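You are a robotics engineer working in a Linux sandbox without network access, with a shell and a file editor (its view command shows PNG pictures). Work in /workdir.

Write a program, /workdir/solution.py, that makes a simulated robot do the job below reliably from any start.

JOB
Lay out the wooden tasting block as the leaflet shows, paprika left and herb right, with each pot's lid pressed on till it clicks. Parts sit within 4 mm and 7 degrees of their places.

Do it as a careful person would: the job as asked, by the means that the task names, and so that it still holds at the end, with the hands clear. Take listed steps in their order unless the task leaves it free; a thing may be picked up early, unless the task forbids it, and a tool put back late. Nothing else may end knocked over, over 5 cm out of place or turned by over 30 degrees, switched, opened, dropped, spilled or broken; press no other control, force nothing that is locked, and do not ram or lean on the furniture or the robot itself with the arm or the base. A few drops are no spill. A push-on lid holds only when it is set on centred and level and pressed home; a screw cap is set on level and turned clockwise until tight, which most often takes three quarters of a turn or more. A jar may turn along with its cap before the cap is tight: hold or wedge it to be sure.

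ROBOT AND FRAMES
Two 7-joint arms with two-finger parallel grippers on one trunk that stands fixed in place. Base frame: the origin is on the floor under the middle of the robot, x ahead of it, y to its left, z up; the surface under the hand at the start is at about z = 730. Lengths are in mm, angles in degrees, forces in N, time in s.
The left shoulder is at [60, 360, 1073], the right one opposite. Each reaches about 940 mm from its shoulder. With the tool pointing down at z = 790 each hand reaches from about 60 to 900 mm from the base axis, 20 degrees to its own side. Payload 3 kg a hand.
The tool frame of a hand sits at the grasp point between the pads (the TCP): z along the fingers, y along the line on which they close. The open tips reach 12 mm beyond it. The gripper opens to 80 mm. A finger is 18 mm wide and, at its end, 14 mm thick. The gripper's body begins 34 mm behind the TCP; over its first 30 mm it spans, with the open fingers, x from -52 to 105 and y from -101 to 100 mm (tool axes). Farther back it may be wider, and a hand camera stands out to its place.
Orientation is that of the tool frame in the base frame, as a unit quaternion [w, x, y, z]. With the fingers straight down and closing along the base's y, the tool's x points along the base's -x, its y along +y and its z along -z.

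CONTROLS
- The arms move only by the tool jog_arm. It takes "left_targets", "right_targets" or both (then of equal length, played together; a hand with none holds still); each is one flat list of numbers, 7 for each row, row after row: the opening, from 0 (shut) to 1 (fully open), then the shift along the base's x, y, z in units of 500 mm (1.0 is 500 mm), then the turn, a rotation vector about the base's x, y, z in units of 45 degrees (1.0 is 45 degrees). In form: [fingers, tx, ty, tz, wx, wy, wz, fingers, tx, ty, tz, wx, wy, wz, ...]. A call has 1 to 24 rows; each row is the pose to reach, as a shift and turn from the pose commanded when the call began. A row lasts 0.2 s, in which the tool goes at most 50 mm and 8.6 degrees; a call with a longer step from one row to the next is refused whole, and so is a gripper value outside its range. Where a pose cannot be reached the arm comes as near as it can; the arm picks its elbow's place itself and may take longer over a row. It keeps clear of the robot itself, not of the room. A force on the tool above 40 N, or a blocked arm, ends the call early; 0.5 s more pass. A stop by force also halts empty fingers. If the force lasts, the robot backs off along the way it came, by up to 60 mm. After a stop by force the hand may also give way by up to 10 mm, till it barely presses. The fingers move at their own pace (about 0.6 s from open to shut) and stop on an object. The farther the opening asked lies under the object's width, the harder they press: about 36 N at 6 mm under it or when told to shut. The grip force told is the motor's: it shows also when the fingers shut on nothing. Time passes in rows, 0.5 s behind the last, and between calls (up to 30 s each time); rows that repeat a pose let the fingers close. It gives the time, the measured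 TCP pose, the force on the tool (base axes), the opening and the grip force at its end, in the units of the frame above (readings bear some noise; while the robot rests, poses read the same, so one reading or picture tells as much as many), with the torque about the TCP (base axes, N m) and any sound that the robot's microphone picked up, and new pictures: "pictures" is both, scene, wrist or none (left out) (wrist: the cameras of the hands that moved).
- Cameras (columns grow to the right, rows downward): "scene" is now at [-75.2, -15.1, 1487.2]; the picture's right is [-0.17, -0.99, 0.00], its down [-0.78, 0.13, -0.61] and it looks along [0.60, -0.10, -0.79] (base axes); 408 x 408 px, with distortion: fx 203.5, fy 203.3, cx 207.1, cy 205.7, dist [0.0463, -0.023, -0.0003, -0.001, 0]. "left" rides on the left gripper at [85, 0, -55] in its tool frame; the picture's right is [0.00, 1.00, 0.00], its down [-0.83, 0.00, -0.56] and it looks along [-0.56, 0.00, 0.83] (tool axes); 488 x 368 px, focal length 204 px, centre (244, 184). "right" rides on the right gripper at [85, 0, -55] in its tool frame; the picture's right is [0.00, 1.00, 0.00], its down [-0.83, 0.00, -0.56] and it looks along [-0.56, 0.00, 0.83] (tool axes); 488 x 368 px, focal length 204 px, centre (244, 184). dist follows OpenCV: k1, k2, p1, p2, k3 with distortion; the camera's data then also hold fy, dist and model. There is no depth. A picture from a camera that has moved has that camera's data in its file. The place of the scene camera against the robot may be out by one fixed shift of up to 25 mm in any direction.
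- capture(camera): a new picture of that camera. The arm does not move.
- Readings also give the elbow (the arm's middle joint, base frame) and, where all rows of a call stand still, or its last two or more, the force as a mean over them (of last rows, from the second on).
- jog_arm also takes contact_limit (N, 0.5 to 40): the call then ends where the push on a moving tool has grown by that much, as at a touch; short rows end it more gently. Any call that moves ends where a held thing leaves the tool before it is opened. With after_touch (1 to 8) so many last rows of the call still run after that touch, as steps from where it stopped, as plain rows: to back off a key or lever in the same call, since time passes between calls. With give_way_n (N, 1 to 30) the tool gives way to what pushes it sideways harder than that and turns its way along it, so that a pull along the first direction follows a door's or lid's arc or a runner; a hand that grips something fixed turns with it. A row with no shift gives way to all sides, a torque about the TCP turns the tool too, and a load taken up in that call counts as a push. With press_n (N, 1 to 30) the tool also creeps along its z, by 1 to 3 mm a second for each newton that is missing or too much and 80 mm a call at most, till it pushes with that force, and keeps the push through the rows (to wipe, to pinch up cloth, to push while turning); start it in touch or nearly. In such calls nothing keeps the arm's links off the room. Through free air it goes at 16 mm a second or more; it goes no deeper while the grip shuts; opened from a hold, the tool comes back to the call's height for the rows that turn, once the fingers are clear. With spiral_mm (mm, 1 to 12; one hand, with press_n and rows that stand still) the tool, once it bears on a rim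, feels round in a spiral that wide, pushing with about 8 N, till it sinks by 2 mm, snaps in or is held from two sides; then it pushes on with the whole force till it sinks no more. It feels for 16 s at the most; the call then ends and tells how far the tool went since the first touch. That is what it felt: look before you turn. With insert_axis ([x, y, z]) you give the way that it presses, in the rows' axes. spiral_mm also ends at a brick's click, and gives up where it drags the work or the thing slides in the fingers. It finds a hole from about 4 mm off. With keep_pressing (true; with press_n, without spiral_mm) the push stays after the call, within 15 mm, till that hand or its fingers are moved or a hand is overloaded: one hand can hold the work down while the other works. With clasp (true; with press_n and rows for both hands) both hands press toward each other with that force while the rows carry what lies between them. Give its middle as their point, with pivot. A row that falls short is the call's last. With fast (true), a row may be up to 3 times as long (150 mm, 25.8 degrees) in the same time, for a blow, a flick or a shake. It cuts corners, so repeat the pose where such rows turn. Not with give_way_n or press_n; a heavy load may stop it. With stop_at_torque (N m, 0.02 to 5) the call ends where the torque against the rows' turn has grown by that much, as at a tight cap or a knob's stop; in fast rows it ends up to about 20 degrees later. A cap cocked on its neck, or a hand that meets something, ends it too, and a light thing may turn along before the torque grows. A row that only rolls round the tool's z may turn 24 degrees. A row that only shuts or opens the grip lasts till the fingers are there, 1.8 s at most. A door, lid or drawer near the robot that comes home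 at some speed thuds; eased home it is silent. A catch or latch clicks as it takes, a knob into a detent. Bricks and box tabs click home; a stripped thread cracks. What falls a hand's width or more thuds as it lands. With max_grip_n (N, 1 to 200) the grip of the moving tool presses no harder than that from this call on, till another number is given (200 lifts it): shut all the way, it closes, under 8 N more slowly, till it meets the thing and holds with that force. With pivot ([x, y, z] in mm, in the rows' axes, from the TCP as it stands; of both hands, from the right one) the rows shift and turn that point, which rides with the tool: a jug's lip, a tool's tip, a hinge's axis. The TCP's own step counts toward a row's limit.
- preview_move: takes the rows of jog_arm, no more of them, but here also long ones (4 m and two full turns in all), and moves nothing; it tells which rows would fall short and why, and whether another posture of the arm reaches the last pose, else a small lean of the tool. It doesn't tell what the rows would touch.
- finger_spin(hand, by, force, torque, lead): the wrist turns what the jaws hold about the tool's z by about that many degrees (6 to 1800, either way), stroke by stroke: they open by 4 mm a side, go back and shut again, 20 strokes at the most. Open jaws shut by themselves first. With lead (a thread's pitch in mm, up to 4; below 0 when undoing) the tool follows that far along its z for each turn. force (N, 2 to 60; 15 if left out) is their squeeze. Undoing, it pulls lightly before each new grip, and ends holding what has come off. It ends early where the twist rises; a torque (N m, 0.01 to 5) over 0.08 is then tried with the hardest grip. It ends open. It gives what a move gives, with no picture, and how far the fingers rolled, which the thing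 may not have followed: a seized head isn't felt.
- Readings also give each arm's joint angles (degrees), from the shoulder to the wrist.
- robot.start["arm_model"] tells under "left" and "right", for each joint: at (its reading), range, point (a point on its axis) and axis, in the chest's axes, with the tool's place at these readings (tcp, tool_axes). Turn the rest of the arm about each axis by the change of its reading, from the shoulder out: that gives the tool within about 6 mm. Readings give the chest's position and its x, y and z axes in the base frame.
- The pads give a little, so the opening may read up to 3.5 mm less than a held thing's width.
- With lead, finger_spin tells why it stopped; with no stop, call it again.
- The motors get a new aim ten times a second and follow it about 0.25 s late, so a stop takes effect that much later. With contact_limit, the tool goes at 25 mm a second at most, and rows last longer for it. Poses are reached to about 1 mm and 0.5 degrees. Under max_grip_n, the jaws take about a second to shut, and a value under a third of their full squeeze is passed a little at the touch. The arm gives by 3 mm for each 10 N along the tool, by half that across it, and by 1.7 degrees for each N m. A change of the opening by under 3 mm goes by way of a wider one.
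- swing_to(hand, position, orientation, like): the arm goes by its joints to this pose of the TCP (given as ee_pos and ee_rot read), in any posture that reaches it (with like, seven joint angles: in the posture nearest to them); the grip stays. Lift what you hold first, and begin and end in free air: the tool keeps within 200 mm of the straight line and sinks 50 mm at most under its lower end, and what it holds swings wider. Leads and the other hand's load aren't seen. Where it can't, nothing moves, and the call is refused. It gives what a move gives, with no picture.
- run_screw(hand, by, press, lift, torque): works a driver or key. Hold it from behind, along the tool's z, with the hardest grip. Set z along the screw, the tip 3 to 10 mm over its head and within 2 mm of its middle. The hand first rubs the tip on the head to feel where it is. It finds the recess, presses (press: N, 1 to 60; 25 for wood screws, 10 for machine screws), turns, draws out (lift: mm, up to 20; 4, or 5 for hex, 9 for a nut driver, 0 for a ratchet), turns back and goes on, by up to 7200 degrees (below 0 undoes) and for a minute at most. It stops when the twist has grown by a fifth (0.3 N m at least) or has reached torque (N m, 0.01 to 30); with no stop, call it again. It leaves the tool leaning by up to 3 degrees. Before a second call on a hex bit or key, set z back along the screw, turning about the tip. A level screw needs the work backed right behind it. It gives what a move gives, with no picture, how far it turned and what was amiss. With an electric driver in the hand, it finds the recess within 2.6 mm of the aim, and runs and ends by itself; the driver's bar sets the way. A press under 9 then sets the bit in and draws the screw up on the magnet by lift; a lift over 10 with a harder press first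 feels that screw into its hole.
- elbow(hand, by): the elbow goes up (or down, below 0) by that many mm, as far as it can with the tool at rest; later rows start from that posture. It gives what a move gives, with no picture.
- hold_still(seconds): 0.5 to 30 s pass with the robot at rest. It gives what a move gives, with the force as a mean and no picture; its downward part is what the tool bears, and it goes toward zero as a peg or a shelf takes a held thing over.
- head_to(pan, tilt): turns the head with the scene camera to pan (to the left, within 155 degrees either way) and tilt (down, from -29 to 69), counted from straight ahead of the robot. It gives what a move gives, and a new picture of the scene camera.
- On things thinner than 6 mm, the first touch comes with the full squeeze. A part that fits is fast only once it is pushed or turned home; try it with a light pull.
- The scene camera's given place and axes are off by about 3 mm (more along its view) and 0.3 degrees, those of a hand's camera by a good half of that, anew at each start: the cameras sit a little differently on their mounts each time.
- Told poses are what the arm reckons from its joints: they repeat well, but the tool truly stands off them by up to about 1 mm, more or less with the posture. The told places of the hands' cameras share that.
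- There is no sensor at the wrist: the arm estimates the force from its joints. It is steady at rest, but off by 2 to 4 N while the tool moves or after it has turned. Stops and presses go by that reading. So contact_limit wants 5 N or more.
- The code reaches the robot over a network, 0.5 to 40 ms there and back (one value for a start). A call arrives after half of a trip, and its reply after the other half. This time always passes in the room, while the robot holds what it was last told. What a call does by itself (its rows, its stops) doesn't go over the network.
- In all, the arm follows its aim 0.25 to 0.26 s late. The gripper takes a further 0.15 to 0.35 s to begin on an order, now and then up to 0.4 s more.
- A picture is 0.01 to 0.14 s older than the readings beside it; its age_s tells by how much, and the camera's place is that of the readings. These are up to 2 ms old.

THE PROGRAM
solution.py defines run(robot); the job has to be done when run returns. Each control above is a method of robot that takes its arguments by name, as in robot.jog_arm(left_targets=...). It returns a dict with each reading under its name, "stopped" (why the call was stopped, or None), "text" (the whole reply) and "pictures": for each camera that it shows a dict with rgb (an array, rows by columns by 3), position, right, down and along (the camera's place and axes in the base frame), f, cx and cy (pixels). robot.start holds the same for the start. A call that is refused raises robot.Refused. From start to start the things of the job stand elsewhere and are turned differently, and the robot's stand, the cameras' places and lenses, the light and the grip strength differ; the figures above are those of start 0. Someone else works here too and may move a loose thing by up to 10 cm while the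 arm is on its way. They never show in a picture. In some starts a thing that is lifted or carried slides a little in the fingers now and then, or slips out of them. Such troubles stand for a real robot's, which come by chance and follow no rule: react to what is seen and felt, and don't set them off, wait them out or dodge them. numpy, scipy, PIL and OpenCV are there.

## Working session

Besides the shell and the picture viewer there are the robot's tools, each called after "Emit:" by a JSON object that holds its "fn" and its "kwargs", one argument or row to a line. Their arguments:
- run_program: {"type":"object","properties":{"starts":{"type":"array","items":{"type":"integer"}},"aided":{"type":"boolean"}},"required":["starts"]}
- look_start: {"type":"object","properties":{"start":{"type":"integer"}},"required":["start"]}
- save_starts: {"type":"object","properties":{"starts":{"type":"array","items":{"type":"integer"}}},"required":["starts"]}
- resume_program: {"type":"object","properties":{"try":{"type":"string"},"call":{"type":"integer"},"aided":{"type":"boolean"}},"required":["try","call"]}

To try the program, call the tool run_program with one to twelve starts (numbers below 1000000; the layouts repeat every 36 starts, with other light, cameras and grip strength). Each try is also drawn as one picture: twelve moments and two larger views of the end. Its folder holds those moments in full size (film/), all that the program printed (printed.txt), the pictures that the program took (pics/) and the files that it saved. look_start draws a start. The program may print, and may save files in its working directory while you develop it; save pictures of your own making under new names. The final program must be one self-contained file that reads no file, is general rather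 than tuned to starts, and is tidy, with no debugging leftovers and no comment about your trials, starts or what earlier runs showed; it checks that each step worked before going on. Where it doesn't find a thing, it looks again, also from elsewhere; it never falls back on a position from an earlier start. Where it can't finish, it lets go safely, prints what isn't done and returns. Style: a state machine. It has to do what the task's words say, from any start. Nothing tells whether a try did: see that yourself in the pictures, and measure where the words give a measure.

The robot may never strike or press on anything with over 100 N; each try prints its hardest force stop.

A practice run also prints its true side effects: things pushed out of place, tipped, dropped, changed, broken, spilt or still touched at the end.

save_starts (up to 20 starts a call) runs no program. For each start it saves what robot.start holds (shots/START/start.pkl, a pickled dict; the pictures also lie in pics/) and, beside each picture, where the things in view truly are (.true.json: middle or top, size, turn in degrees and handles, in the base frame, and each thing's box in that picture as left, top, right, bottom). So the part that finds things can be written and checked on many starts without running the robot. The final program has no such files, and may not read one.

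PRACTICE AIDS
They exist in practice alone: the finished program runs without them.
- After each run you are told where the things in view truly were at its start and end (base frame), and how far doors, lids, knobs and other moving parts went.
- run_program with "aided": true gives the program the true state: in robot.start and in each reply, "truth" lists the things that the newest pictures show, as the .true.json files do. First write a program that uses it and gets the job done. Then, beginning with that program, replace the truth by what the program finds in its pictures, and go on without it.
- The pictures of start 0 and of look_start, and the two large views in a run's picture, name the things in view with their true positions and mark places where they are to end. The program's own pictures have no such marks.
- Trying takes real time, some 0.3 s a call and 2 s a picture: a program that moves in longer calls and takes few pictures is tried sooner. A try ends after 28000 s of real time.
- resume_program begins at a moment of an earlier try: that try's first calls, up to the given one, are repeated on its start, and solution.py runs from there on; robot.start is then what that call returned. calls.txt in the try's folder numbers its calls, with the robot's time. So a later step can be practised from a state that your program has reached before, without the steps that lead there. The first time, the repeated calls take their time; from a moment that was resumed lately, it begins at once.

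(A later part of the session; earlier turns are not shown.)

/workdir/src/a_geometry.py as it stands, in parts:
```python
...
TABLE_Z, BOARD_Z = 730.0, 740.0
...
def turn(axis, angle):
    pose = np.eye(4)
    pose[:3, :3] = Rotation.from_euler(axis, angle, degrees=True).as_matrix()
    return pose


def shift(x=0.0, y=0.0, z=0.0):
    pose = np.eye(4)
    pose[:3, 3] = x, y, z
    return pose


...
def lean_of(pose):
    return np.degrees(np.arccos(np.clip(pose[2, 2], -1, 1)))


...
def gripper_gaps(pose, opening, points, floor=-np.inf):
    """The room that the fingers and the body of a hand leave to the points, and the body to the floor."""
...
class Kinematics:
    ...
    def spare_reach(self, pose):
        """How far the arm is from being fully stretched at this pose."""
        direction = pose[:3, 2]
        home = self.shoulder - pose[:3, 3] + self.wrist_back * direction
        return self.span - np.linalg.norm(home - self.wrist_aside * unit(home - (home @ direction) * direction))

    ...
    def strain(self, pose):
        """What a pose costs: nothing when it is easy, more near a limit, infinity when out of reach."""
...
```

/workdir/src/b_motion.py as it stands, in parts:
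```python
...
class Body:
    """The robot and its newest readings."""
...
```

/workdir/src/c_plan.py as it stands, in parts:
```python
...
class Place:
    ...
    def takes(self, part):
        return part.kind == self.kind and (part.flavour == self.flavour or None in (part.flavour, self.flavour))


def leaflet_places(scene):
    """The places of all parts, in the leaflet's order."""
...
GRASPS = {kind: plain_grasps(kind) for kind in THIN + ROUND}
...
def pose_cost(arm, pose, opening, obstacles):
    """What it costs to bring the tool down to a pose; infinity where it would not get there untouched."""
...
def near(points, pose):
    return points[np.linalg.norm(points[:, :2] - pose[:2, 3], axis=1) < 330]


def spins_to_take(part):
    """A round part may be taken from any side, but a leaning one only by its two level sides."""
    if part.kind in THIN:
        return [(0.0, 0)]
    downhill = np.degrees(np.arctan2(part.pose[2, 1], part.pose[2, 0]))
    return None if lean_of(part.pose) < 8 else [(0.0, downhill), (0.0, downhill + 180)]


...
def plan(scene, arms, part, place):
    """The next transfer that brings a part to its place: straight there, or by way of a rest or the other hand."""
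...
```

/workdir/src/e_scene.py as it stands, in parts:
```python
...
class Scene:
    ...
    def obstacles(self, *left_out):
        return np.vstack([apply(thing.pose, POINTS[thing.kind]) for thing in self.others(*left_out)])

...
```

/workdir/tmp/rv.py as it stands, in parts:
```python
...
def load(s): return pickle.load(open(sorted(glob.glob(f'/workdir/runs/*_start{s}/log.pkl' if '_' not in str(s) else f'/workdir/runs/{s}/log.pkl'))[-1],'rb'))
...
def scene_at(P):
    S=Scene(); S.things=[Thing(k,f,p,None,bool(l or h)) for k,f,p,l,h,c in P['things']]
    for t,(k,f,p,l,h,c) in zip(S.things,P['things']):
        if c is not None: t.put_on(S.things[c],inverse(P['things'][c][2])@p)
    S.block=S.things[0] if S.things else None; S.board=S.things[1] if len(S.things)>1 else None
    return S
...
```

```bash
cd /workdir; cat src/d_vision.py
```

```text
from a_geometry import *

UP = np.array([0, 0, 1.0])
GREY, BLUE, NOT_WOOD = np.full(3, 1 / 3), np.array([0, 0, 1.0]), np.array([-0.3, 0, 1.0])
NOT_FLAVOUR = {"paprika": np.array([-0.75, 1.0, 0]), "herb": np.array([1.0, -0.7, 0])}


@dataclass
class Edges:
    """Points on a thing's edges, in its frame. Each has the directions along and across the edge, the normal of
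    a face that must be turned to the camera for it to show, and a mix of colours that rises across it."""
    points: np.ndarray
    along: np.ndarray
    across: np.ndarray
    facing: np.ndarray
    mix: np.ndarray

    def __post_init__(self):
        for name, values in vars(self).items():
            setattr(self, name, np.broadcast_to(values, self.points.shape))

    def __add__(self, other):
        return Edges(*map(np.vstack, zip(vars(self).values(), vars(other).values())))

    def __getitem__(self, chosen):
        return Edges(*(values[chosen] for values in vars(self).values()))

    def moved(self, pose):
        directions = (values @ pose[:3, :3].T for values in (self.along, self.across, self.facing))
        return Edges(apply(pose, self.points), *directions, self.mix)


def circle(x, y, z, diameter, mix=GREY):
    angles = np.linspace(0, 2 * np.pi, int(np.clip(1.1 * diameter, 16, 44)), endpoint=False)
    outward = np.c_[np.cos(angles), np.sin(angles), np.zeros_like(angles)]
    return Edges(outward * diameter / 2 + [x, y, z], np.cross(UP, outward), outward, UP, mix)


def rectangle(x, y, width, length, spacing, mix=GREY):
    points, outward = [], []
    for normal, depth, breadth in ((np.array([1.0, 0, 0]), width, length), (np.array([0, 1.0, 0]), length, width)):
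        count = int((breadth - 3) / spacing) + 1
        for side in (normal, -normal):
            for offset in (np.arange(count) - (count - 1) / 2) * spacing:
                points.append(np.array([x, y, 0]) + side * depth / 2 + np.cross(UP, side) * offset)
                outward.append(side)
    return Edges(np.array(points), np.cross(UP, outward), np.array(outward), UP, mix)


@dataclass
class Looks:
    """How a thing shows: the edges on its top that give it away, more that help to measure it, and the
    turn after which its top looks the same."""
    top: Edges
    edges: Edges
    symmetry: float


def slab_looks(size, openings, mix, symmetry):
    """Dark openings, and an outline: the top's where the wall is turned away, the foot's where the wall shows."""
    top = rectangle(0, 0, *size[:2], 5, mix)
    foot = top.moved(shift(z=-size[2]))
    outline = replace(top, facing=-top.across) + replace(foot, facing=foot.across)
    holes = [circle(x, y, 0, width) if width == length else rectangle(x, y, width, length, 5 if length > 20 else 2)
             for x, y, width, length in openings]
    rims = [replace(hole, facing=0.2 * UP - hole.across) if width > 20 else hole
            for hole, (_, _, width, _) in zip(holes, openings)]
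    return Looks(sum(holes, top), sum(rims, outline), symmetry)


def pot_looks():
    """The dip inside its white rim, and the coloured band round the wall."""
    dip, upper, lower = circle(0, 0, 38, 39.5, BLUE), circle(0, 0, 28, 43.6, BLUE), circle(0, 0, 18, 43.6, BLUE)
    band = replace(upper, across=UP, facing=upper.across) + replace(lower, across=-UP, facing=lower.across)
    return Looks(dip, dip + band, 0)


def lid_looks(mix):
    """The top edge where the wall is turned away, and the foot where the wall shows."""
    top, foot = circle(0, 0, 11.5, 50, mix), circle(0, 0, 0, 51, mix)
    return Looks(top, replace(top, facing=-top.across) + replace(foot, facing=foot.across), 0)


LOOKS = {
    ("board", None): Looks(*[rectangle(0, 0, *BOARD_SIZE, 12, -NOT_WOOD)] * 2, 180),
    ("block", None): slab_looks(BLOCK_SIZE, [(side * x, *rest) for x, *rest in sum(BLOCK_OPENINGS.values(), [])
                                             for side in (-1, 1)], NOT_WOOD, 360),
    ("holder", None): slab_looks(HOLDER_SIZE, sum(HOLDER_OPENINGS.values(), []), GREY, 360),
    **{("pot", flavour): pot_looks() for flavour in FLAVOURS},
    **{("lid", flavour): lid_looks(NOT_FLAVOUR[flavour]) for flavour in FLAVOURS},
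}


def nudge(values):
    """A shift and a turn, given as six numbers, as a pose."""
    pose = shift(*values[:3])
    pose[:3, :3] = Rotation.from_rotvec(values[3:6], degrees=True).as_matrix()
    return pose


def tint_distances(rgb):
    """For each tint, how many pixels it is from anywhere in the picture to the nearest pixel of that tint.
    The bluest of the pale pixels are the board's, and give the picture's colour cast."""
    colours = cv2.GaussianBlur(rgb, (0, 0), 0.6) + 10
    level, ratios = colours.mean(2), np.log(colours[..., [0, 2]] / colours[..., 1:2])
    white = (level > 60) & (colours.max(2) < 250) & (np.abs(ratios[..., 0] - 0.04) < 0.14) & (ratios[..., 1] > -0.26)
    cast, bright = 0.0, 255.0
    if white.any():
        blueness = ratios[white] @ [-1, 1]
        cast = np.median(ratios[white][blueness >= np.percentile(blueness, 70)], 0)
        bright = np.percentile(level[white], 90)
    red, blue = np.moveaxis(ratios - cast, -1, 0)
    neutral = (np.abs(red) < 0.12) & (np.abs(blue) < 0.16)
    paprika = (red > 0.3) & (blue < -0.35) & (red - 0.35 * blue > 0.55)
    masks = {"paprika": paprika, "herb": (red < 0.05) & (red + blue < -0.3),
             "wood": (red > 0.08) & (blue < -0.15) & ~paprika,
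             "dark": neutral & (level < 0.6 * bright), "white": neutral & (level > 0.35 * bright)}
    return {tint: cv2.distanceTransform((~mask).astype(np.uint8), cv2.DIST_L2, 3) for tint, mask in masks.items()}


class View:
    """A picture of a hand's camera. A solid is a box that hides things: its pose, low corner and high corner."""

    def __init__(self, picture, arm, solids):
        self.rgb = picture["rgb"].astype(np.float32)
        self.tints = tint_distances(self.rgb)
        self.focal, self.centre = picture["f"], np.array([picture["cx"], picture["cy"]]) - 0.5
        axes = Rotation.from_matrix(np.c_[picture["right"], picture["down"], picture["along"]])
        self.pose = arm.bias @ nudge(np.r_[picture["position"], axes.as_rotvec(degrees=True)]) @ arm.mount
        self.arm, self.solids = arm, solids

    @property
    def eye(self):
        return self.pose[:3, 3]

    def remounted(self, mount, bias=np.eye(4)):
        view = copy(self)
        view.pose = bias @ self.pose @ mount
        return view

    def project(self, points):
        local = (points - self.eye) @ self.pose[:3, :3]
        return local[..., :2] / np.maximum(local[..., 2:], 1e-3) * self.focal + self.centre

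    def sample(self, pixels):
        """The colours at a grid of pixel positions."""
        return cv2.remap(self.rgb, pixels.astype(np.float32), None, cv2.INTER_CUBIC, borderMode=cv2.BORDER_REPLICATE)

    def tint_gaps(self, points, tint):
        """How far, in mm across the line of sight, each point is from anything of this tint."""
        height, width = self.rgb.shape[:2]
        pixels = np.round(self.project(points)).astype(int)
        gaps = self.tints[tint][pixels[..., 1].clip(0, height - 1), pixels[..., 0].clip(0, width - 1)]
        return gaps * ((points - self.eye) @ self.pose[:3, 2]) / self.focal

    def first_hits(self, rays, solids):
        """How many times its own length each ray goes from the eye till it enters a solid."""
        hits = np.full(len(rays), np.inf)
        for pose, low, high in solids:
            eye, local = apply(inverse(pose), self.eye), rays @ pose[:3, :3] + 1e-9
            a, b = (low - eye) / local, (high - eye) / local
            enters, leaves = np.minimum(a, b).max(1), np.maximum(a, b).min(1)
            hits = np.where((enters <= leaves) & (leaves >= 0), np.minimum(hits, enters), hits)
        return hits

    def depths(self, solids):
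        """A picture of how far along the line of sight the nearest solid is."""
        height, width = self.rgb.shape[:2]
        pixels = np.stack(np.meshgrid(np.arange(0.5, width, 2), np.arange(0.5, height, 2)), -1)
        rays = np.dstack([(pixels - self.centre) / self.focal, np.ones(pixels.shape[:2])]) @ self.pose[:3, :3].T
        hits = self.first_hits(rays.reshape(-1, 3), solids).reshape(pixels.shape[:2])
        return cv2.resize(hits.astype(np.float32), (width, height), interpolation=cv2.INTER_NEAREST)

    def sees(self, points, solids=()):
        pixels = self.project(points)
        seen = ((pixels > 4) & (pixels < np.array(self.rgb.shape[1::-1]) - 5)).all(1)
        seen[seen] = self.first_hits(points[seen] - self.eye, [*self.solids, *solids]) > 1
        return seen

    def showing(self, edges, solids):
        return ((edges.facing * unit(self.eye - edges.points)).sum(1) > 0.03) & self.sees(edges.points, solids)

    def trace(self, edges, reach):
        """Look across each edge point, in quarters of a pixel out to reach: where it lies, the direction across,
        and how clearly the colours step up at each place (1 is just clear)."""
        pixels = self.project(edges.points)
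        along = unit(self.project(edges.points + 0.1 * edges.along) - pixels)
        normals = along[:, ::-1] * [1, -1]
        normals *= np.sign(((self.project(edges.points + 0.1 * edges.across) - pixels) * normals).sum(1))[:, None]
        lines = pixels[:, None] + np.arange(-reach - 4, reach + 4.1, 0.25)[:, None] * normals[:, None]
        colours = sum(self.sample(lines + side * along[:, None]) for side in (-1, 0, 1)) / 3
        profiles = (colours * edges.mix[:, None]).sum(2)
        steps = gaussian_filter1d(profiles, 2.5, order=1) - 0.7 * gaussian_filter1d(profiles, 7, order=1).clip(0)
        level = gaussian_filter1d(colours.mean(2), 12)
        return pixels, normals, (4 * steps / (0.8 + 0.02 * level))[:, 16:-16]


@dataclass
class Fit:
    """A thing's pose as the pictures show it. Of the edge points that should show, so many (count) and such
    a share (support) were found, and such a share in the last view; doubt is the uncertainty of its place."""
    pose: np.ndarray
    mount: np.ndarray
    count: int = 0
    support: float = 0.0
    last_support: float = 0.0
    doubt: float = np.inf


class Sighting:
    """The edges of a thing that some views should show, traced in their pictures."""

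    def __init__(self, looks, pose, views, solids, reach):
        self.pose, self.views = pose, views
        edges = looks.edges.moved(pose)
        showing = [view.showing(edges, solids) for view in views]
        self.points = [looks.edges.points[chosen] for chosen in showing]
        traces = [view.trace(edges[chosen], reach) for view, chosen in zip(views, showing) if chosen.any()]
        nothing = np.zeros((0, 2)), np.zeros((0, 2)), np.zeros((0, int(8 * reach) + 1))
        self.pixels, self.normals, self.steps = map(np.vstack, zip(nothing, *traces))

    def slopes(self, count):
        """How far each point goes across its edge as the thing (six numbers) and the camera (six more) move."""
        columns = []
        for step in np.eye(12)[:count] * 1e-3:
            pixels = np.vstack([view.remounted(nudge(step[6:])).project(apply(self.pose @ nudge(step), points))
                                for view, points in zip(self.views, self.points)])
            columns.append(((pixels - self.pixels) * self.normals).sum(1) / 1e-3)
        return np.stack(columns, 1)

    def peaks(self):
        """For each point, how far away the clearest step lies, and whether it is clear."""
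        rows, places = np.arange(len(self.steps)), self.steps[:, 1:-1].argmax(1) + 1
        before, peak, after = (self.steps[rows, places + step] for step in (-1, 0, 1))
        places = places + 0.5 * np.clip((before - after) / (before - 2 * peak + after - 1e-9), -1, 1)
        return (places - self.steps.shape[1] // 2) / 4, peak >= np.maximum(np.maximum(before, after), 1)


def align(looks, pose, views, solids):
    """Of all poses within some millimetres and degrees, the one at which most edges are met."""
    sighting = Sighting(looks, pose, views, solids, 16)
    shifts, yaws = np.linspace(-9, 9, 25), np.linspace(-3, 3, 13) if looks.symmetry else [0.0]
    moves = np.stack(np.meshgrid(shifts, shifts, 0, 0, 0, yaws), -1).reshape(-1, 6).astype(np.float32)
    scores = -0.05 * (moves[:, :2] ** 2).sum(1) - 0.3 * moves[:, 5] ** 2
    for slopes, steps in zip(sighting.slopes(6).astype(np.float32), sighting.steps):
        worth = np.r_[0, np.log(maximum_filter1d(steps, 3).clip(0.7, 8) / 0.7), 0]
        scores += worth.take((moves @ slopes * 4 + len(worth) / 2).astype(int), mode="clip")
    return pose @ nudge(moves[scores.argmax()])


ON_LEVEL = (6.0, 6.0, 0.01, 0.01, 0.01, 3.0)
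MOUNT_PLAY = (1.5, 1.5, 3.0, 0.25, 0.25, 0.25)


def fit(looks, pose, views, solids=(), freedom=ON_LEVEL, reaches=(2, 1.5, 1.5)):
    """Move a pose until the thing's edges lie on those in the views. The freedom tells how far it is likely
    to be off; six more numbers let the camera move on its mount as well."""
    spread, start = np.array(freedom), align(looks, pose, views, solids)
    values = np.zeros(12)
    for reach in reaches:
        sighting = Sighting(looks, start @ nudge(values), [view.remounted(nudge(values[6:])) for view in views],
                            solids, reach)
        (misses, clear), slopes = sighting.peaks(), sighting.slopes(len(spread))
        if not clear.any():
            return Fit(pose, np.eye(4))
        for width in reach * np.array([1, 0.7, 0.5, 0.4, 0.4]):
            weights = clear / (1 + (misses / width) ** 2) ** 2
            information = slopes.T @ (slopes * weights[:, None]) + np.diag(spread ** -2.0)
            step = np.linalg.solve(information, slopes.T @ (weights * misses) - values[:len(spread)] / spread ** 2)
            values[:len(spread)] += step
            misses = misses - slopes @ step
    met = clear & (np.abs(misses) < np.maximum(0.8, 0.6 * np.linalg.norm(slopes[:, :3], axis=1)))
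    last = met[len(met) - len(sighting.points[-1]):]
    doubt = np.sqrt(np.linalg.eigvalsh(np.linalg.inv(information)[:2, :2]).max())
    return Fit(start @ nudge(values), nudge(values[6:]), met.sum(), met.mean(), last.sum() / max(len(last), 1), doubt)


def search(looks, views, foot, area, count):
    """The likeliest poses of a thing at the height foot, within an area (low and high corner), from above."""
    top = looks.top
    cell = max(2.5, np.linalg.norm(top.points[:, :2], axis=1).max() / 45)
    radius = int(np.linalg.norm(top.points[:, :2], axis=1).max() / cell) + 2
    xs, ys = (np.arange(low - radius * cell, high + radius * cell, cell) for low, high in zip(*area))
    grid = np.stack(np.meshgrid(xs, ys, foot + top.points[0, 2], indexing="ij"), -1)[:, :, 0]
    rises, seen_by = np.zeros((2, len(xs), len(ys)), np.float32), 0
    for view in views:
        seen = view.sees(grid.reshape(-1, 3)).reshape(grid.shape[:2])
        seen = cv2.erode(seen.astype(np.uint8), np.ones((3, 3), np.uint8))
        colours = cv2.GaussianBlur(view.sample(view.project(grid)), (0, 0), 0.8)
        rise = np.array(np.gradient(colours @ top.mix[0])) / (10 + colours.mean(2))
        rises += seen * rise / (np.linalg.norm(rise, axis=0) + 0.05)
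        seen_by = seen_by + seen
    rises /= np.maximum(seen_by, 1) ** 0.75
    best, best_yaw = np.full(grid.shape[:2], -np.inf), np.zeros(grid.shape[:2])
    for yaw in np.arange(0, looks.symmetry or 1, 2.5):
        edges, kernels = top.moved(turn("z", yaw)), np.zeros((2, 2 * radius + 1, 2 * radius + 1), np.float32)
        rows, columns = np.round(edges.points[:, :2] / cell).astype(int).T + radius
        np.add.at(kernels, (slice(None), rows, columns), edges.across[:, :2].T)
        scores = sum(cv2.filter2D(*pair, borderType=cv2.BORDER_CONSTANT) for pair in zip(rises, (-1, -1), kernels))
        best, best_yaw = np.maximum(best, scores), np.where(scores > best, yaw, best_yaw)
    peaks = np.argwhere(best == maximum_filter(best, 9))
    peaks = peaks[((peaks >= radius) & (peaks < np.array(best.shape) - radius)).all(1)]
    peaks = peaks[np.argsort(-best[tuple(peaks.T)])[:count]]
    return [planar(xs[i], ys[j], foot, best_yaw[i, j]) for i, j in peaks]


def box_patches(low, high, spacing):
    """Small patches that cover a box, face by face: their middles, and their normals, as long as they are large."""
    cell = (high - low) / np.maximum(1, np.round((high - low) / spacing))
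    for axis, normal in enumerate(np.eye(3) * cell.prod() / cell):
        for side, level in ((-1, low[axis]), (1, high[axis])):
            ticks = [[level] if i == axis else np.arange(low[i] + cell[i] / 2, high[i], cell[i]) for i in range(3)]
            yield np.stack(np.meshgrid(*ticks), -1).reshape(-1, 3), side * normal


def drum_patches(radius, height, spacing):
    """The same for an upright cylinder."""
    outward, levels = circle(0, 0, 0, 2 * radius).across, round(height / spacing)
    for level in (np.arange(levels) + 0.5) * height / levels:
        yield outward * radius + level * UP, outward * 2 * np.pi * radius / len(outward) * height / levels
    for middles, normal in box_patches(np.array([-radius, -radius, 0]), np.array([radius, radius, height]), spacing):
        if normal[2]:
            yield middles[np.linalg.norm(middles[:, :2], axis=1) < radius], normal


def surface(kind, spacing):
    """A part's patches, and which of them have its tint: of a pot, only the dip and the band."""
    faces = drum_patches(RADIUS[kind], HEIGHT[kind], spacing) if kind in ROUND else (
        face for box in np.array(SHAPES[kind], float) for face in box_patches(*box, spacing))
    middles, normals = map(np.vstack, zip(*(np.broadcast_arrays(*face) for face in faces)))
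    dip = (normals[:, 2] > 0) & (np.linalg.norm(middles[:, :2], axis=1) < 19.75)
    return middles - UP * HEIGHT[kind] / 2, normals, dip | (np.abs(middles[:, 2] - 23) < 5) | (kind != "pot")


def spoon_streaks(rgb):
    """How much yellower and paler each pixel is than its surroundings, as a spoon is on other wood."""
    colours, streaks = np.log(cv2.GaussianBlur(rgb, (0, 0), 1.3) + 6), 0.0
    disc = cv2.getStructuringElement(cv2.MORPH_ELLIPSE, (27, 27))
    for mix, floor in (([-1, 2, -1], -np.inf), ([0, 0.15, 0], 0.0)):
        values = colours @ np.float32(mix)
        around = cv2.medianBlur((280 * values + 20).clip(0, 255).round().astype(np.uint8), 41) / 280 - 20 / 280
        streaks += np.maximum(values - np.maximum(around, cv2.morphologyEx(values, cv2.MORPH_OPEN, disc)), floor)
    return streaks


class Silhouettes:
    """Finds a part that lies any way up, as the pose in which it rests on the ground and covers most of its
    tint and least of anything else. Where solids of the same tint (alike) show, the tint tells little."""

    def __init__(self, kind, tint, views, solids, alike, ground):
        self.kind, self.views, self.ground = kind, views, ground
        self.middle = shift(z=HEIGHT[kind] / 2)
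        self.depths = [view.depths([*view.solids, *solids]) for view in views]
        self.evidence = []
        for view, depths in zip(views, self.depths):
            tinted = cv2.morphologyEx((view.tints[tint] == 0).astype(np.uint8), cv2.MORPH_CLOSE, np.ones((5, 5)))
            explained = cv2.dilate((view.depths(alike) < depths + 1).astype(np.uint8), np.ones((7, 7)))
            doubtful = 0.3 if kind in THIN else 0.1
            if tint == "wood":
                inner = cv2.erode(tinted, np.ones((7, 7)))
                doubtful = inner * np.clip(15 * spoon_streaks(view.rgb) - 0.3, -0.5, 0.8)
            worth = np.where(tinted, np.where(explained, doubtful, 1.0), -1.0)
            self.evidence.append(cv2.GaussianBlur(worth.astype(np.float32), (0, 0), 1.0))
        self.random = np.random.default_rng(0)

    def readings(self, points):
        """For each view, what it tells of a grid of points, and whether they are in sight."""
        for view, depths, evidence in zip(self.views, self.depths, self.evidence):
            pixels = view.project(points).astype(np.float32)
            seen = (points - view.eye) @ view.pose[:3, 2] < cv2.remap(depths, pixels, None, cv2.INTER_NEAREST) + 2
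            yield view, cv2.remap(evidence, pixels, None, cv2.INTER_LINEAR) * seen, seen

    def rate(self, centres, turns, spacing):
        """For each pose, the evidence that the part would cover, and the size of all that it would tint."""
        middles, normals, tinted = surface(self.kind, spacing)
        axes = turns.as_matrix().transpose(0, 2, 1)
        points, normals = middles @ axes + centres[:, None], normals @ axes
        worth = size = 0.0
        for view, evidence, seen in self.readings(points):
            rays = view.eye - points
            sizes = (normals * rays).sum(2).clip(0) / (rays ** 2).sum(2) ** 1.5
            worth = worth + (sizes * np.where(tinted, evidence, -evidence.clip(0))).sum(1)
            size = size + (sizes * seen) @ tinted
        hovering = (points[:, ::5, 2] - self.ground(points[:, ::5])).min(1)
        return worth - size * (hovering - 2).clip(0, 20) / 20, size

    def split(self, poses):
        middles = np.array(poses) @ self.middle
        return middles[:, :3, 3], Rotation.from_matrix(middles[:, :3, :3])

    def evolve(self, centres, turns, spread):
        """Keep the best poses and try others near them, ever nearer; gives the best one."""
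        for step in np.geomspace(spread, 0.25, int(8 * np.log(4 * spread))):
            worth, _ = self.rate(centres, turns, max(2.5, min(6.0, 3 * step)))
            parents = np.repeat(np.argsort(-worth)[:max(6, int(8 * step))], 20)
            changes = self.random.normal(0, step, (len(parents), 6)) * self.random.random((len(parents), 6))
            changes[::20] = 0
            centres = centres[parents] + changes[:, :3]
            turns = Rotation.from_rotvec(3 * changes[:, 3:], degrees=True) * turns[parents]
        return nudge(np.r_[centres[0], turns[0].as_rotvec(degrees=True)]) @ inverse(self.middle)

    def search(self, area, likely):
        """Start from places in an area (low and high corner) at which all views show the tint, and try the best
        pose turned end for end and sideways too. One of the likely poses is preferred if it does nearly as well.
        Gives the pose and how well it fits."""
        places = self.random.uniform([*area[0], TABLE_Z], [*area[1], TABLE_Z + 100], (1000, 500, 3))
        _, evidence, seen = zip(*self.readings(places))
        chances = (np.sum(evidence, 0) / (np.sum(seen, 0) + 1)).ravel()
        centres = np.repeat(places.reshape(-1, 3)[np.argsort(-chances)[:600]], 10, 0)
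        turns = Rotation.from_quat(self.random.normal(size=(len(centres), 4)))
        middles, _, tinted = surface(self.kind, 4.0)
        rough = self.evolve(centres - turns.apply(self.random.choice(middles[tinted], len(centres))), turns, 8.0)
        variants = [rough @ self.middle @ turn("x" if self.kind == "cracker" else "y", angle) @ inverse(self.middle)
                    for angle in range(0, 360, 90)]
        poses = [self.evolve(*self.split([variant]), 4.0) for variant in variants] + likely
        worth, size = self.rate(*self.split(poses), 2.5)
        best = np.argmax(worth * np.where(np.arange(len(poses)) < len(variants), 0.8, 1.0))
        return poses[best], worth[best] / (size[best] + 0.005)
```

```bash
cd /workdir; cat tmp/rv.py; cat tmp/d5.py; head -20 runs/029_start278/notes.txt; ls runs/029_start278; ls runs | grep -E "start(26|62|98|134|170|206|242|278)$"
```

```text
import sys,glob,pickle,time; sys.path[:0]=['/workdir/src','/workdir/tmp']
from f_job import *
from types import SimpleNamespace as NS
from PIL import Image
from functools import lru_cache
np.set_printoptions(precision=2,suppress=True,linewidth=170)
@lru_cache(4)
def load(s): return pickle.load(open(sorted(glob.glob(f'/workdir/runs/*_start{s}/log.pkl' if '_' not in str(s) else f'/workdir/runs/{s}/log.pkl'))[-1],'rb'))
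def handpose(P):
    T=shift(*P['ee']); T[:3,:3]=P['R']; return T
def scene_at(P):
    S=Scene(); S.things=[Thing(k,f,p,None,bool(l or h)) for k,f,p,l,h,c in P['things']]
    for t,(k,f,p,l,h,c) in zip(S.things,P['things']):
        if c is not None: t.put_on(S.things[c],inverse(P['things'][c][2])@p)
    S.block=S.things[0] if S.things else None; S.board=S.things[1] if len(S.things)>1 else None
    return S
def mkview(P,mount=None):
    T=handpose(P); held=[Thing(k,f,p) for k,f,p,l,h,c in P['things'] if h]
    return View(P,NS(bias=P.get('bias',np.eye(4)),mount=P['mount'] if mount is None else mount,name=P['hand']),hand_solids(T,P['opening'])+[s for t in held for s in t.solids])
if 'hand_solids' not in globals():
    def hand_solids(T,op):
        lo,hi,n=gripper_boxes(op); return [(T,a-1,b+1) for a,b in zip(lo[:n+1],hi[:n+1])]
def draw(v,looks,pose,solids,sc=2,reach=1.5,im=None):
    im=cv2.resize(v.rgb.astype(np.uint8),None,fx=sc,fy=sc,interpolation=cv2.INTER_CUBIC) if im is None else np.ascontiguousarray(im[::-1,::-1])
    S=Sighting(looks,pose,[v],solids,reach); m,c=S.peaks()
    for p,o in zip(S.pixels,c&(np.abs(m)<0.8)): cv2.circle(im,tuple(int(round(x)) for x in (p+0.5)*sc-0.5),1,(0,255,255) if o else (255,0,255),-1)
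    return np.ascontiguousarray(im[::-1,::-1])
def save(ims,nc):
    while len(ims)%nc: ims.append(ims[0]*0)
    Image.fromarray(np.vstack([np.hstack(ims[i:i+nc]) for i in range(0,len(ims),nc)])).save('/workdir/tmp/v.png')
if __name__=='__main__':
    sc=float(sys.argv[1]); nc=int(sys.argv[2]); ims=[]
    for a in sys.argv[3:]:
        s,i,*kinds=a.split(':'); P=load(s)[int(i)]; v=mkview(P); S=scene_at(P); im=None
        for t in S.things:
            if t.kind in kinds and not t.lost: im=draw(v,t.looks,t.pose,S.solids(t),sc,im=im)
        if im is None: im=np.ascontiguousarray(cv2.resize(P['rgb'],None,fx=sc,fy=sc,interpolation=cv2.INTER_CUBIC)[::-1,::-1])
        cv2.putText(im,f"{s} {i} {P['tag']}",(5,15),0,0.5,(255,255,0),1); ims.append(im)
    save(ims,nc)
from d1 import *
from multiprocessing import Pool
import os
def one(run):
    out=[]; s=int(run[9:]); body=Body(NS(start=pickle.load(open(f'/workdir/shots/{s%36}/start.pkl','rb')))); arms=list(body.arms.values())
    cache=f'/workdir/tmp/c_{run}.pkl'; C=pickle.load(open(cache,'rb')) if os.path.exists(cache) else {}; extra=[]
    for _,i,name,t in drops(run):
        L=load(run); S=scene_at(L[i]); S.things+=extra
        kind=name.split()[-1]; th=Thing(kind,name.split()[0] if kind!='spoon' else None,shift(*t['centre']),lost=True); t0=time.time()
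        if i not in C:
            S.find_again(th,[mkview(P) for P in L[i:i+3]],[],area_around(th.pose,70)); C[i]=th.pose; pickle.dump(C,open(cache,'wb'))
        th.local=C[i]; th.lost=False; extra.append(th); S.things=[x for x in S.things if x not in extra]+[th]; t0=time.time()
        places=[p for p in leaflet_places(S) if p.takes(th) and not any(o.kind==kind and distance(o.pose,p.pose)<4 for o in S.others())]
        seats=[Place(kind,None,h,shift(x,y,-16)) for h in S.all('holder') for x,y,*_ in HOLDER_OPENINGS[kind]]
        seats=[p for p in seats if not any(o.kind==kind and distance(o.pose,p.pose)<4 for o in S.others())]
        T=plan(S,arms,th,places[0]); txt=f"{run[9:]}:{i} {name} lean {lean_of(th.pose):.0f}: "
        for n in range(4):
            if T is None or not T.arm: txt+='NONE'; break
            g=T.grasp; txt+=f"{T.arm.name[0]} w{g.width:.0f} at{g.pose[:3,3].round().astype(int)} a{lean_of(g.pose@turn('x',180)):.0f} "
            if n==0: txt+=f"(c{T.cost:.0f} sl{g.slack:.0f} ang{np.round(tool_angles(T.take)[1:]).astype(int)}) "
            if g.plain: txt+='-> '+T.place.carrier.kind; break
            N=plan_takeover(T,arms[T.arm is arms[0]],places[:1]+seats,S.obstacles(th))
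            if N:
                try: M=meeting_pose(T,N); txt+=f"[{lean_of(M@g.pose@turn('x',180)):.0f},{lean_of(M@N.grasp.pose@turn('x',180)):.0f}] "
                except Setback: txt+='NOMEET '
            T=N
        out.append(txt+f' {time.time()-t0:.0f}s')
    return out
if __name__=='__main__':
    for r in Pool(2).imap(one,[d.split('/')[-1] for d in sorted(glob.glob('/workdir/runs/019*'))]): print('\n'.join(r))
   0.0 #0 WAKE pic 0
  22.5 #13 SURVEY pic 0
  39.5 #27 CALIBRATE pic 3
  72.0 #50   mount left [0.1 0.2 0. ] [-0.83  0.81 -0.26] [-0.24 -0.13 -0.05]
  72.0 #50   mount right [0. 0. 0.] [-0.98  1.19  0.19] [-0.13  0.03  0.07]
  72.0 #50 TAKE_STOCK pic 9
  72.0 #50     block (720.1 -172.1 764.0 y-91.9 l0.0) 
  72.0 #50     board (782.6 -185.0 740.0 y-91.6 l0.0) 
  72.0 #50     holder (715.7 67.2 760.0 y-91.5 l0.0) 
  72.0 #50     holder (701.4 -433.2 760.0 y-91.6 l0.0) 
  72.0 #50     paprika lid (898.7 -460.1 740.0 y0.0 l0.0) 
  72.0 #50     herb lid (835.8 175.7 735.6 y-0.3 l17.0) 
  72.0 #50     paprika pot (880.4 -1.9 740.0 y0.0 l0.0) 
  72.0 #50     herb pot (886.6 -261.0 740.0 y0.0 l0.0) 
  72.0 #50 CHOOSE pic 9
  72.0 #50   plan paprika cracker right cost 6 tilt -0 from (703.2 -366.2 744.0 y-91.6 l0.0) to block (755.8 -151.3 746.0 y-91.9 l0.0) spin 0 
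  72.0 #50 APPROACH PAPRIKA CRACKER pic 9
  96.0 #58     fit holder 1 n69 s1.00 l1.00 d0.24 a1.00 move -0.3 -0.4 -0.01 (701.0 -432.9 760.0 y-91.6 l0.0)
  97.8 #60     fit holder 2 n131 s0.96 l0.93 d0.15 a1.00 move -0.1 -0.0 -0.02 (701.0 -432.7 760.0 y-91.6 l0.0)
  97.8 #60 GRASP PAPRIKA CRACKER pic 11
calls.pkl
calls.txt
film
film.png
log.pkl
notes.txt
pics
printed.txt
solution.py
020_start242
029_start278
```

```bash
cd /workdir; cat > tmp/p1.py <<'E'
from rv import *
run,i=sys.argv[1],int(sys.argv[2])
L=load(run); S=scene_at(L[i]); s=int(run[9:])
body=Body(NS(start=pickle.load(open(f'/workdir/shots/{s%36}/start.pkl','rb')))); arms=list(body.arms.values())
lid=[t for t in S.things if t.kind=='lid' and t.flavour==sys.argv[3]][0]
print(lid.pose, lean_of(lid.pose), lid.astray, lid.lost)
pl=[p for p in leaflet_places(S) if p.takes(lid)][0]
t0=time.time(); T=plan(S,arms,lid,pl); print(T.cost,T.arm,time.time()-t0)
E
cd tmp; python3 p1.py 029_start278 72 herb; grep -i "herb lid" ../runs/020_start242/notes.txt | head; python3 rv.py 1.5 2 029_start278:0:lid 029_start278:1:lid; python3 -c "
import json,glob
for f in glob.glob('/workdir/shots/26/pics/*true.json')[:1]:
    d=json.load(open(f)); print([t for t in (d if isinstance(d,list) else d['things']) if 'lid' in str(t.get('name'))])"
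```

```text
[[  1.    -0.     0.03 835.78]
 [ -0.     0.96   0.29 175.72]
 [ -0.03  -0.29   0.96 735.58]
 [  0.     0.     0.     1.  ]] 17.022092806778424 False False
inf None 15.943934440612793
  58.5 #37     herb lid (834.7 173.6 737.4 y-0.1 l17.3) 
 450.4 #285   plan herb lid left cost 34 tilt 17 from (834.7 173.6 737.4 y-0.1 l17.3) to board (580.5 99.3 730.0 y-91.8 l0.0) spin 156
 450.4 #285 APPROACH HERB LID pic 69
 461.6 #291     fit herb lid 1 n41 s1.00 l1.00 d1.39 a1.00 move -2.3 0.3 0.04 (832.5 175.9 743.9 y0.7 l19.6)
 461.6 #291   plan herb lid left cost 31 tilt 20 from (832.5 175.9 743.9 y0.7 l19.6) to board (580.5 99.3 730.0 y-91.8 l0.0) spin 150
 461.6 #291 APPROACH HERB LID pic 70
 463.9 #294     fit herb lid 1 n37 s1.00 l1.00 d0.73 a1.00 move -1.1 -0.9 -0.29 (831.4 175.3 744.8 y-0.9 l28.5)
 466.3 #296     fit herb lid 2 n67 s0.86 l0.86 d0.36 a1.00 move 0.5 0.3 0.29 (831.8 174.0 741.8 y-0.1 l20.6)
 466.3 #296 GRASP HERB LID pic 72
 475.4 #301 CARRY HERB LID pic 72
[{'name': 'orange pot lid', 'centre': [897.0, -459.0, 746.0], 'size': [51.0, 51.0, 12.0], 'yaw': -87.0, 'tilt': 0, 'foot_top_z': [740.0, 752.0]}, {'name': 'green pot lid', 'centre': [832.0, 176.0, 746.0], 'size': [51.0, 51.0, 12.0], 'yaw': 68.0, 'tilt': 24, 'foot_top_z': [727.0, 764.0], 'box': [155, 209, 164, 217]}]
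```

View /workdir/tmp/v.png

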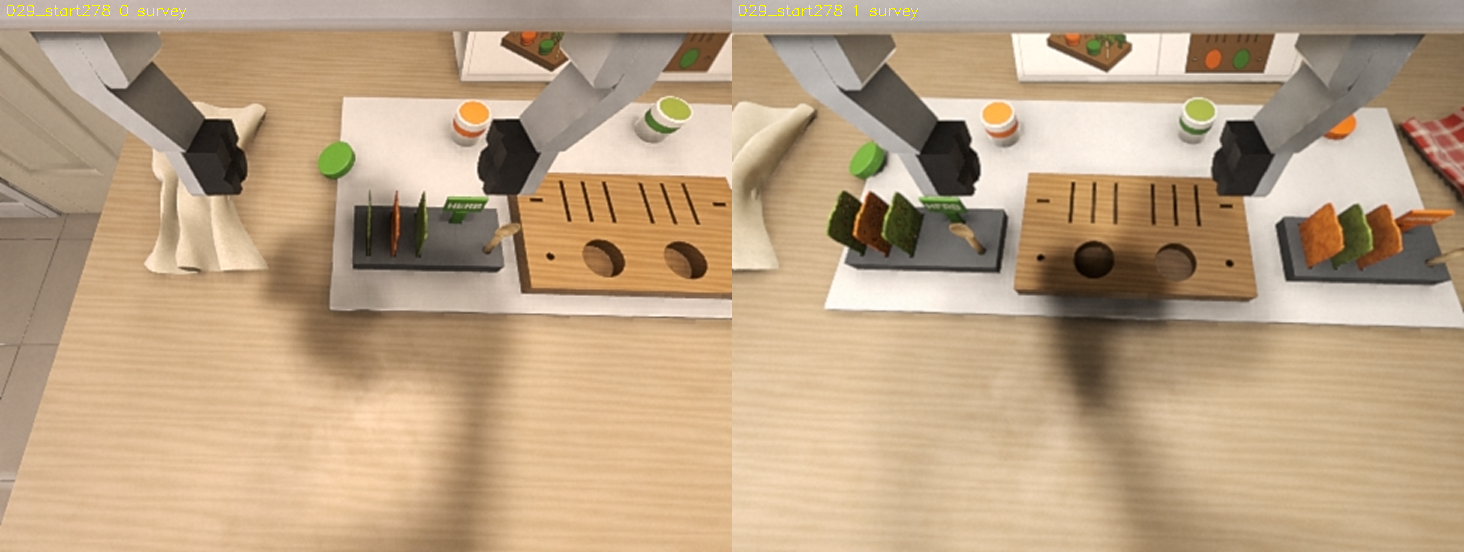

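```bash
cd /workdir/tmp; cat >> p1.py <<'E'
obs=S.obstacles(lid)
for dz in (0,2,4,6):
    p=shift(z=dz)@lid.pose
    for g in GRASPS['lid']:
        row=[]
        for _,spin in spins_to_take(lid):
            pose=p@turn('z',spin)@g.pose; arm=arms[0]
            f,b=gripper_gaps(pose,g.open_to_take,near(obs,p),BOARD_Z)
            row.append('reach %.0f f%.0f b%.0f st%.0f c%.0f'%(arm.kinematics.spare_reach(pose),f,b,arm.kinematics.strain(pose),pose_cost(arm,pose,g.open_to_take,near(obs,p))))
        if g.cost<30: print(dz,g.cost,g.pose[:3,3].round(1),row)
E
sed -i 's/^t0=time.time(); T=plan.*//' p1.py; python3 p1.py 029_start278 72 herb
```

```text
[[  1.    -0.     0.03 835.78]
 [ -0.     0.96   0.29 175.72]
 [ -0.03  -0.29   0.96 735.58]
 [  0.     0.     0.     1.  ]] 17.022092806778424 False False
0 0.0 [ 0.   0.  13.5] ['reach 4 f36 b21 stinf cinf', 'reach 4 f36 b33 stinf cinf']
0 8.0 [ 0.   0.  17.5] ['reach 5 f38 b25 stinf cinf', 'reach 5 f38 b37 stinf cinf']
0 8.0 [ 0.   0.  14.7] ['reach 3 f39 b6 stinf cinf', 'reach 4 f34 b35 stinf cinf']
0 8.0 [ 0.   0.  14.7] ['reach 4 f34 b35 stinf cinf', 'reach 3 f39 b25 stinf cinf']
0 16.0 [ 0.   0.  18.7] ['reach 4 f39 b9 stinf cinf', 'reach 4 f36 b39 stinf cinf']
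0 16.0 [ 0.   0.  18.7] ['reach 4 f36 b39 stinf cinf', 'reach 4 f39 b29 stinf cinf']
0 16.0 [ 0.   0.  15.7] ['reach 1 f38 b-10 stinf cinf', 'reach 2 f32 b31 stinf cinf']
0 16.0 [ 0.   0.  15.7] ['reach 2 f32 b31 stinf cinf', 'reach 1 f38 b16 stinf cinf']
0 24.0 [ 0.   0.  19.7] ['reach 2 f39 b-6 stinf cinf', 'reach 2 f34 b35 stinf cinf']
0 24.0 [ 0.   0.  19.7] ['reach 2 f34 b35 stinf cinf', 'reach 2 f39 b20 stinf cinf']
0 24.0 [ 0.   0.  16.3] ['reach -3 f38 b-25 stinf cinf', 'reach -2 f30 b27 stinf cinf']
0 24.0 [ 0.   0.  16.3] ['reach -2 f30 b27 stinf cinf', 'reach -3 f38 b7 stinf cinf']
2 0.0 [ 0.   0.  13.5] ['reach 4 f36 b23 stinf cinf', 'reach 4 f36 b35 stinf cinf']
2 8.0 [ 0.   0.  17.5] ['reach 5 f38 b27 stinf cinf', 'reach 5 f38 b39 stinf cinf']
2 8.0 [ 0.   0.  14.7] ['reach 4 f39 b8 stinf cinf', 'reach 4 f34 b37 stinf cinf']
2 8.0 [ 0.   0.  14.7] ['reach 4 f34 b37 stinf cinf', 'reach 4 f39 b27 stinf cinf']
2 16.0 [ 0.   0.  18.7] ['reach 4 f39 b11 stinf cinf', 'reach 5 f37 b41 stinf cinf']
2 16.0 [ 0.   0.  18.7] ['reach 5 f37 b41 stinf cinf', 'reach 4 f39 b31 stinf cinf']
2 16.0 [ 0.   0.  15.7] ['reach 1 f38 b-8 stinf cinf', 'reach 2 f32 b33 stinf cinf']
2 16.0 [ 0.   0.  15.7] ['reach 2 f32 b33 stinf cinf', 'reach 1 f38 b18 stinf cinf']
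2 24.0 [ 0.   0.  19.7] ['reach 2 f39 b-4 stinf cinf', 'reach 3 f35 b37 stinf cinf']
2 24.0 [ 0.   0.  19.7] ['reach 3 f35 b37 stinf cinf', 'reach 2 f39 b22 stinf cinf']
2 24.0 [ 0.   0.  16.3] ['reach -3 f38 b-23 stinf cinf', 'reach -2 f30 b29 stinf cinf']
2 24.0 [ 0.   0.  16.3] ['reach -2 f30 b29 stinf cinf', 'reach -3 f38 b9 stinf cinf']
4 0.0 [ 0.   0.  13.5] ['reach 5 f37 b25 stinf cinf', 'reach 5 f37 b37 stinf cinf']
4 8.0 [ 0.   0.  17.5] ['reach 5 f39 b29 stinf cinf', 'reach 5 f39 b41 stinf cinf']
4 8.0 [ 0.   0.  14.7] ['reach 4 f39 b10 stinf cinf', 'reach 4 f35 b39 stinf cinf']
4 8.0 [ 0.   0.  14.7] ['reach 4 f35 b39 stinf cinf', 'reach 4 f39 b29 stinf cinf']
4 16.0 [ 0.   0.  18.7] ['reach 5 f40 b13 stinf cinf', 'reach 5 f37 b42 stinf cinf']
4 16.0 [ 0.   0.  18.7] ['reach 5 f37 b42 stinf cinf', 'reach 5 f40 b33 stinf cinf']
4 16.0 [ 0.   0.  15.7] ['reach 2 f38 b-6 stinf cinf', 'reach 2 f33 b35 stinf cinf']
4 16.0 [ 0.   0.  15.7] ['reach 2 f33 b35 stinf cinf', 'reach 2 f38 b20 stinf cinf']
4 24.0 [ 0.   0.  19.7] ['reach 2 f39 b-2 stinf cinf', 'reach 3 f35 b39 stinf cinf']
4 24.0 [ 0.   0.  19.7] ['reach 3 f35 b39 stinf cinf', 'reach 2 f39 b24 stinf cinf']
4 24.0 [ 0.   0.  16.3] ['reach -2 f38 b-21 stinf cinf', 'reach -1 f31 b31 stinf cinf']
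4 24.0 [ 0.   0.  16.3] ['reach -1 f31 b31 stinf cinf', 'reach -2 f38 b11 stinf cinf']
6 0.0 [ 0.   0.  13.5] ['reach 5 f38 b27 stinf cinf', 'reach 5 f38 b39 stinf cinf']
6 8.0 [ 0.   0.  17.5] ['reach 6 f40 b31 stinf cinf', 'reach 6 f40 b43 stinf cinf']
6 8.0 [ 0.   0.  14.7] ['reach 4 f39 b12 stinf cinf', 'reach 5 f36 b40 stinf cinf']
6 8.0 [ 0.   0.  14.7] ['reach 5 f36 b40 stinf cinf', 'reach 4 f39 b31 stinf cinf']
6 16.0 [ 0.   0.  18.7] ['reach 5 f39 b15 stinf cinf', 'reach 5 f38 b44 st18 c18']
6 16.0 [ 0.   0.  18.7] ['reach 5 f38 b44 st18 c18', 'reach 5 f39 b35 stinf cinf']
6 16.0 [ 0.   0.  15.7] ['reach 2 f38 b-4 stinf cinf', 'reach 3 f34 b36 stinf cinf']
6 16.0 [ 0.   0.  15.7] ['reach 3 f34 b36 stinf cinf', 'reach 2 f38 b22 stinf cinf']
6 24.0 [ 0.   0.  19.7] ['reach 3 f39 b0 stinf cinf', 'reach 3 f36 b40 stinf cinf']
6 24.0 [ 0.   0.  19.7] ['reach 3 f36 b40 stinf cinf', 'reach 3 f39 b26 stinf cinf']
6 24.0 [ 0.   0.  16.3] ['reach -2 f38 b-19 stinf cinf', 'reach -1 f32 b32 stinf cinf']
6 24.0 [ 0.   0.  16.3] ['reach -1 f32 b32 stinf cinf', 'reach -2 f38 b13 stinf cinf']
```

```bash
cd /workdir; grep -v "    fit\|confirm" runs/029_start281/notes.txt | awk '/APPROACH SPOON/{f=1} f' | cut -c1-260; cat runs/029_start281/printed.txt
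```

```text
 540.8 #365 APPROACH SPOON pic 74
 547.7 #371 GRASP SPOON pic 76
 555.6 #376   held op 5.8
 555.6 #376 CARRY SPOON pic 76
 560.9 #381 INSERT SPOON pic 78
 566.4 #383     touch 8 left 0.1 op 5.8
 566.4 #383 RELEASE SPOON pic 78
 570.6 #387 CHOOSE pic 79
 570.6 #387   plan spoon right cost 2 tilt 0 from (658.4 -526.2 744.0 y-90.0 l0.0) to block (619.4 -197.7 746.0 y-172.4 l0.0) spin 0 
 570.6 #387 APPROACH SPOON pic 79
 578.9 #394 GRASP SPOON pic 81
 586.8 #399   held op 5.8
 586.8 #399 CARRY SPOON pic 81
 586.8 #400   STOPPED stopped (right hand): the held thing left the tool; the commanded pose is now the measured one
 589.0 #400   SETBACK the right arm was stopped: stopped (right hand): the held thing left the tool; the commanded pose is now the measured one
 589.0 #400 RECOVER SPOON pic 81
 590.2 #401 CHOOSE pic 81
 590.2 #401 SEEK pic 81
 601.0 #410     silhouette spoon 3 q0.83 (648.9 -496.1 766.6 y-2.0 l92.8) 
 616.3 #419     silhouette spoon 3 q0.86 (648.7 -497.1 767.6 y-2.8 l93.8) 
 616.3 #419     spoon (648.7 -497.1 767.6 y-1.7 l93.8) 
 616.3 #419 CHOOSE pic 87
 616.3 #419   plan spoon right cost 61 tilt 0 from (648.7 -497.1 767.6 y-1.7 l93.8) to block (619.4 -197.7 746.0 y-172.4 l0.0) spin 0 PINCH w8 at [-0. -4. 12.]
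 616.3 #419 APPROACH SPOON pic 87
 626.7 #425 GRASP SPOON pic 89
 630.1 #428   STOPPED stopped in row 1 (right hand): the force on the tool passed its limit at 40 N (the readings are from after the stop); the commanded pose is now the measured one
 631.2 #428   SETBACK the fingers did not close on the spoon
 631.2 #428 RECOVER SPOON pic 89
 636.6 #431 CHOOSE pic 89
 636.6 #431 SEEK pic 89
 648.7 #440     silhouette spoon 3 q0.86 (648.2 -497.0 768.2 y177.2 l93.8) 
 663.5 #449     silhouette spoon 3 q0.86 (647.9 -496.8 768.5 y177.1 l93.9) 
 663.5 #449     spoon (647.9 -496.8 768.5 y178.1 l93.9) 
 663.5 #449 CHOOSE pic 95
 663.5 #449   plan spoon right cost 72 tilt 14 from (647.9 -496.8 768.5 y178.1 l93.9) to block (619.4 -197.7 746.0 y-172.4 l0.0) spin 0 PINCH w8 at [ 0.  4. 11.]
 663.5 #449 APPROACH SPOON pic 95
 675.6 #455 GRASP SPOON pic 97
 679.1 #458   STOPPED stopped in row 1 (right hand): the force on the tool passed its limit at 40 N (the readings are from after the stop); the commanded pose is now the measured one
 683.5 #460   held op 0.0
 683.5 #460 OFFER SPOON pic 97
 689.1 #463   SETBACK the spoon slipped out
 689.1 #463 RECOVER SPOON pic 97
 690.2 #464 CHOOSE pic 97
 690.2 #464 SEEK pic 97
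 705.5 #476     silhouette spoon 3 q0.21 (638.2 -121.5 824.0 y-175.8 l134.4) 
 732.5 #493     silhouette spoon 6 q0.47 (649.9 -496.0 764.9 y-179.3 l89.5) 
 749.0 #502     silhouette spoon 3 q0.86 (649.6 -496.3 767.9 y178.9 l94.4) 
 749.0 #502     spoon (649.6 -496.3 767.9 y-179.9 l94.4) 
 749.0 #502 CHOOSE pic 106
 749.0 #502   plan spoon right cost 73 tilt 14 from (649.6 -496.3 767.9 y-179.9 l94.4) to block (619.4 -197.7 746.0 y-172.4 l0.0) spin 0 PINCH w8 at [-0.  4. 11.]
 749.0 #502 APPROACH SPOON pic 106
 760.5 #508 GRASP SPOON pic 108
 768.7 #513   held op 6.8
 768.7 #513 OFFER SPOON pic 108
 782.8 #521 TAKE_OVER SPOON pic 108
 788.6 #524   taken left True [ 0.  0. 60.] op 5.8 6.8 F [-0.3, 0.6, -0.7]
 788.6 #524 WITHDRAW SPOON pic 108
 800.1 #531 DIVERT SPOON pic 108
 800.1 #531   plan spoon left cost 10 tilt 11 from (519.7 -0.3 969.8 y178.4 l34.5) to block (619.4 -197.7 746.0 y-172.4 l0.0) spin 0 
 800.1 #531 CARRY SPOON pic 108
 806.5 #537 INSERT SPOON pic 110
 812.2 #539     touch 8 left -0.1 op 5.8
 812.2 #539 RELEASE SPOON pic 110
 816.5 #543 CHOOSE pic 111
 816.5 #543 INSPECT pic 111
 835.9 #557 FINISH pic 114
 840.9 #560 END cpu 68
CARRY: the right arm was stopped: stopped (right hand): the held thing left the tool; the commanded pose is now the measured one
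GRASP: the fingers did not close on the spoon
OFFER: the spoon slipped out
Done: every part is in its place, and both lids clicked.
```

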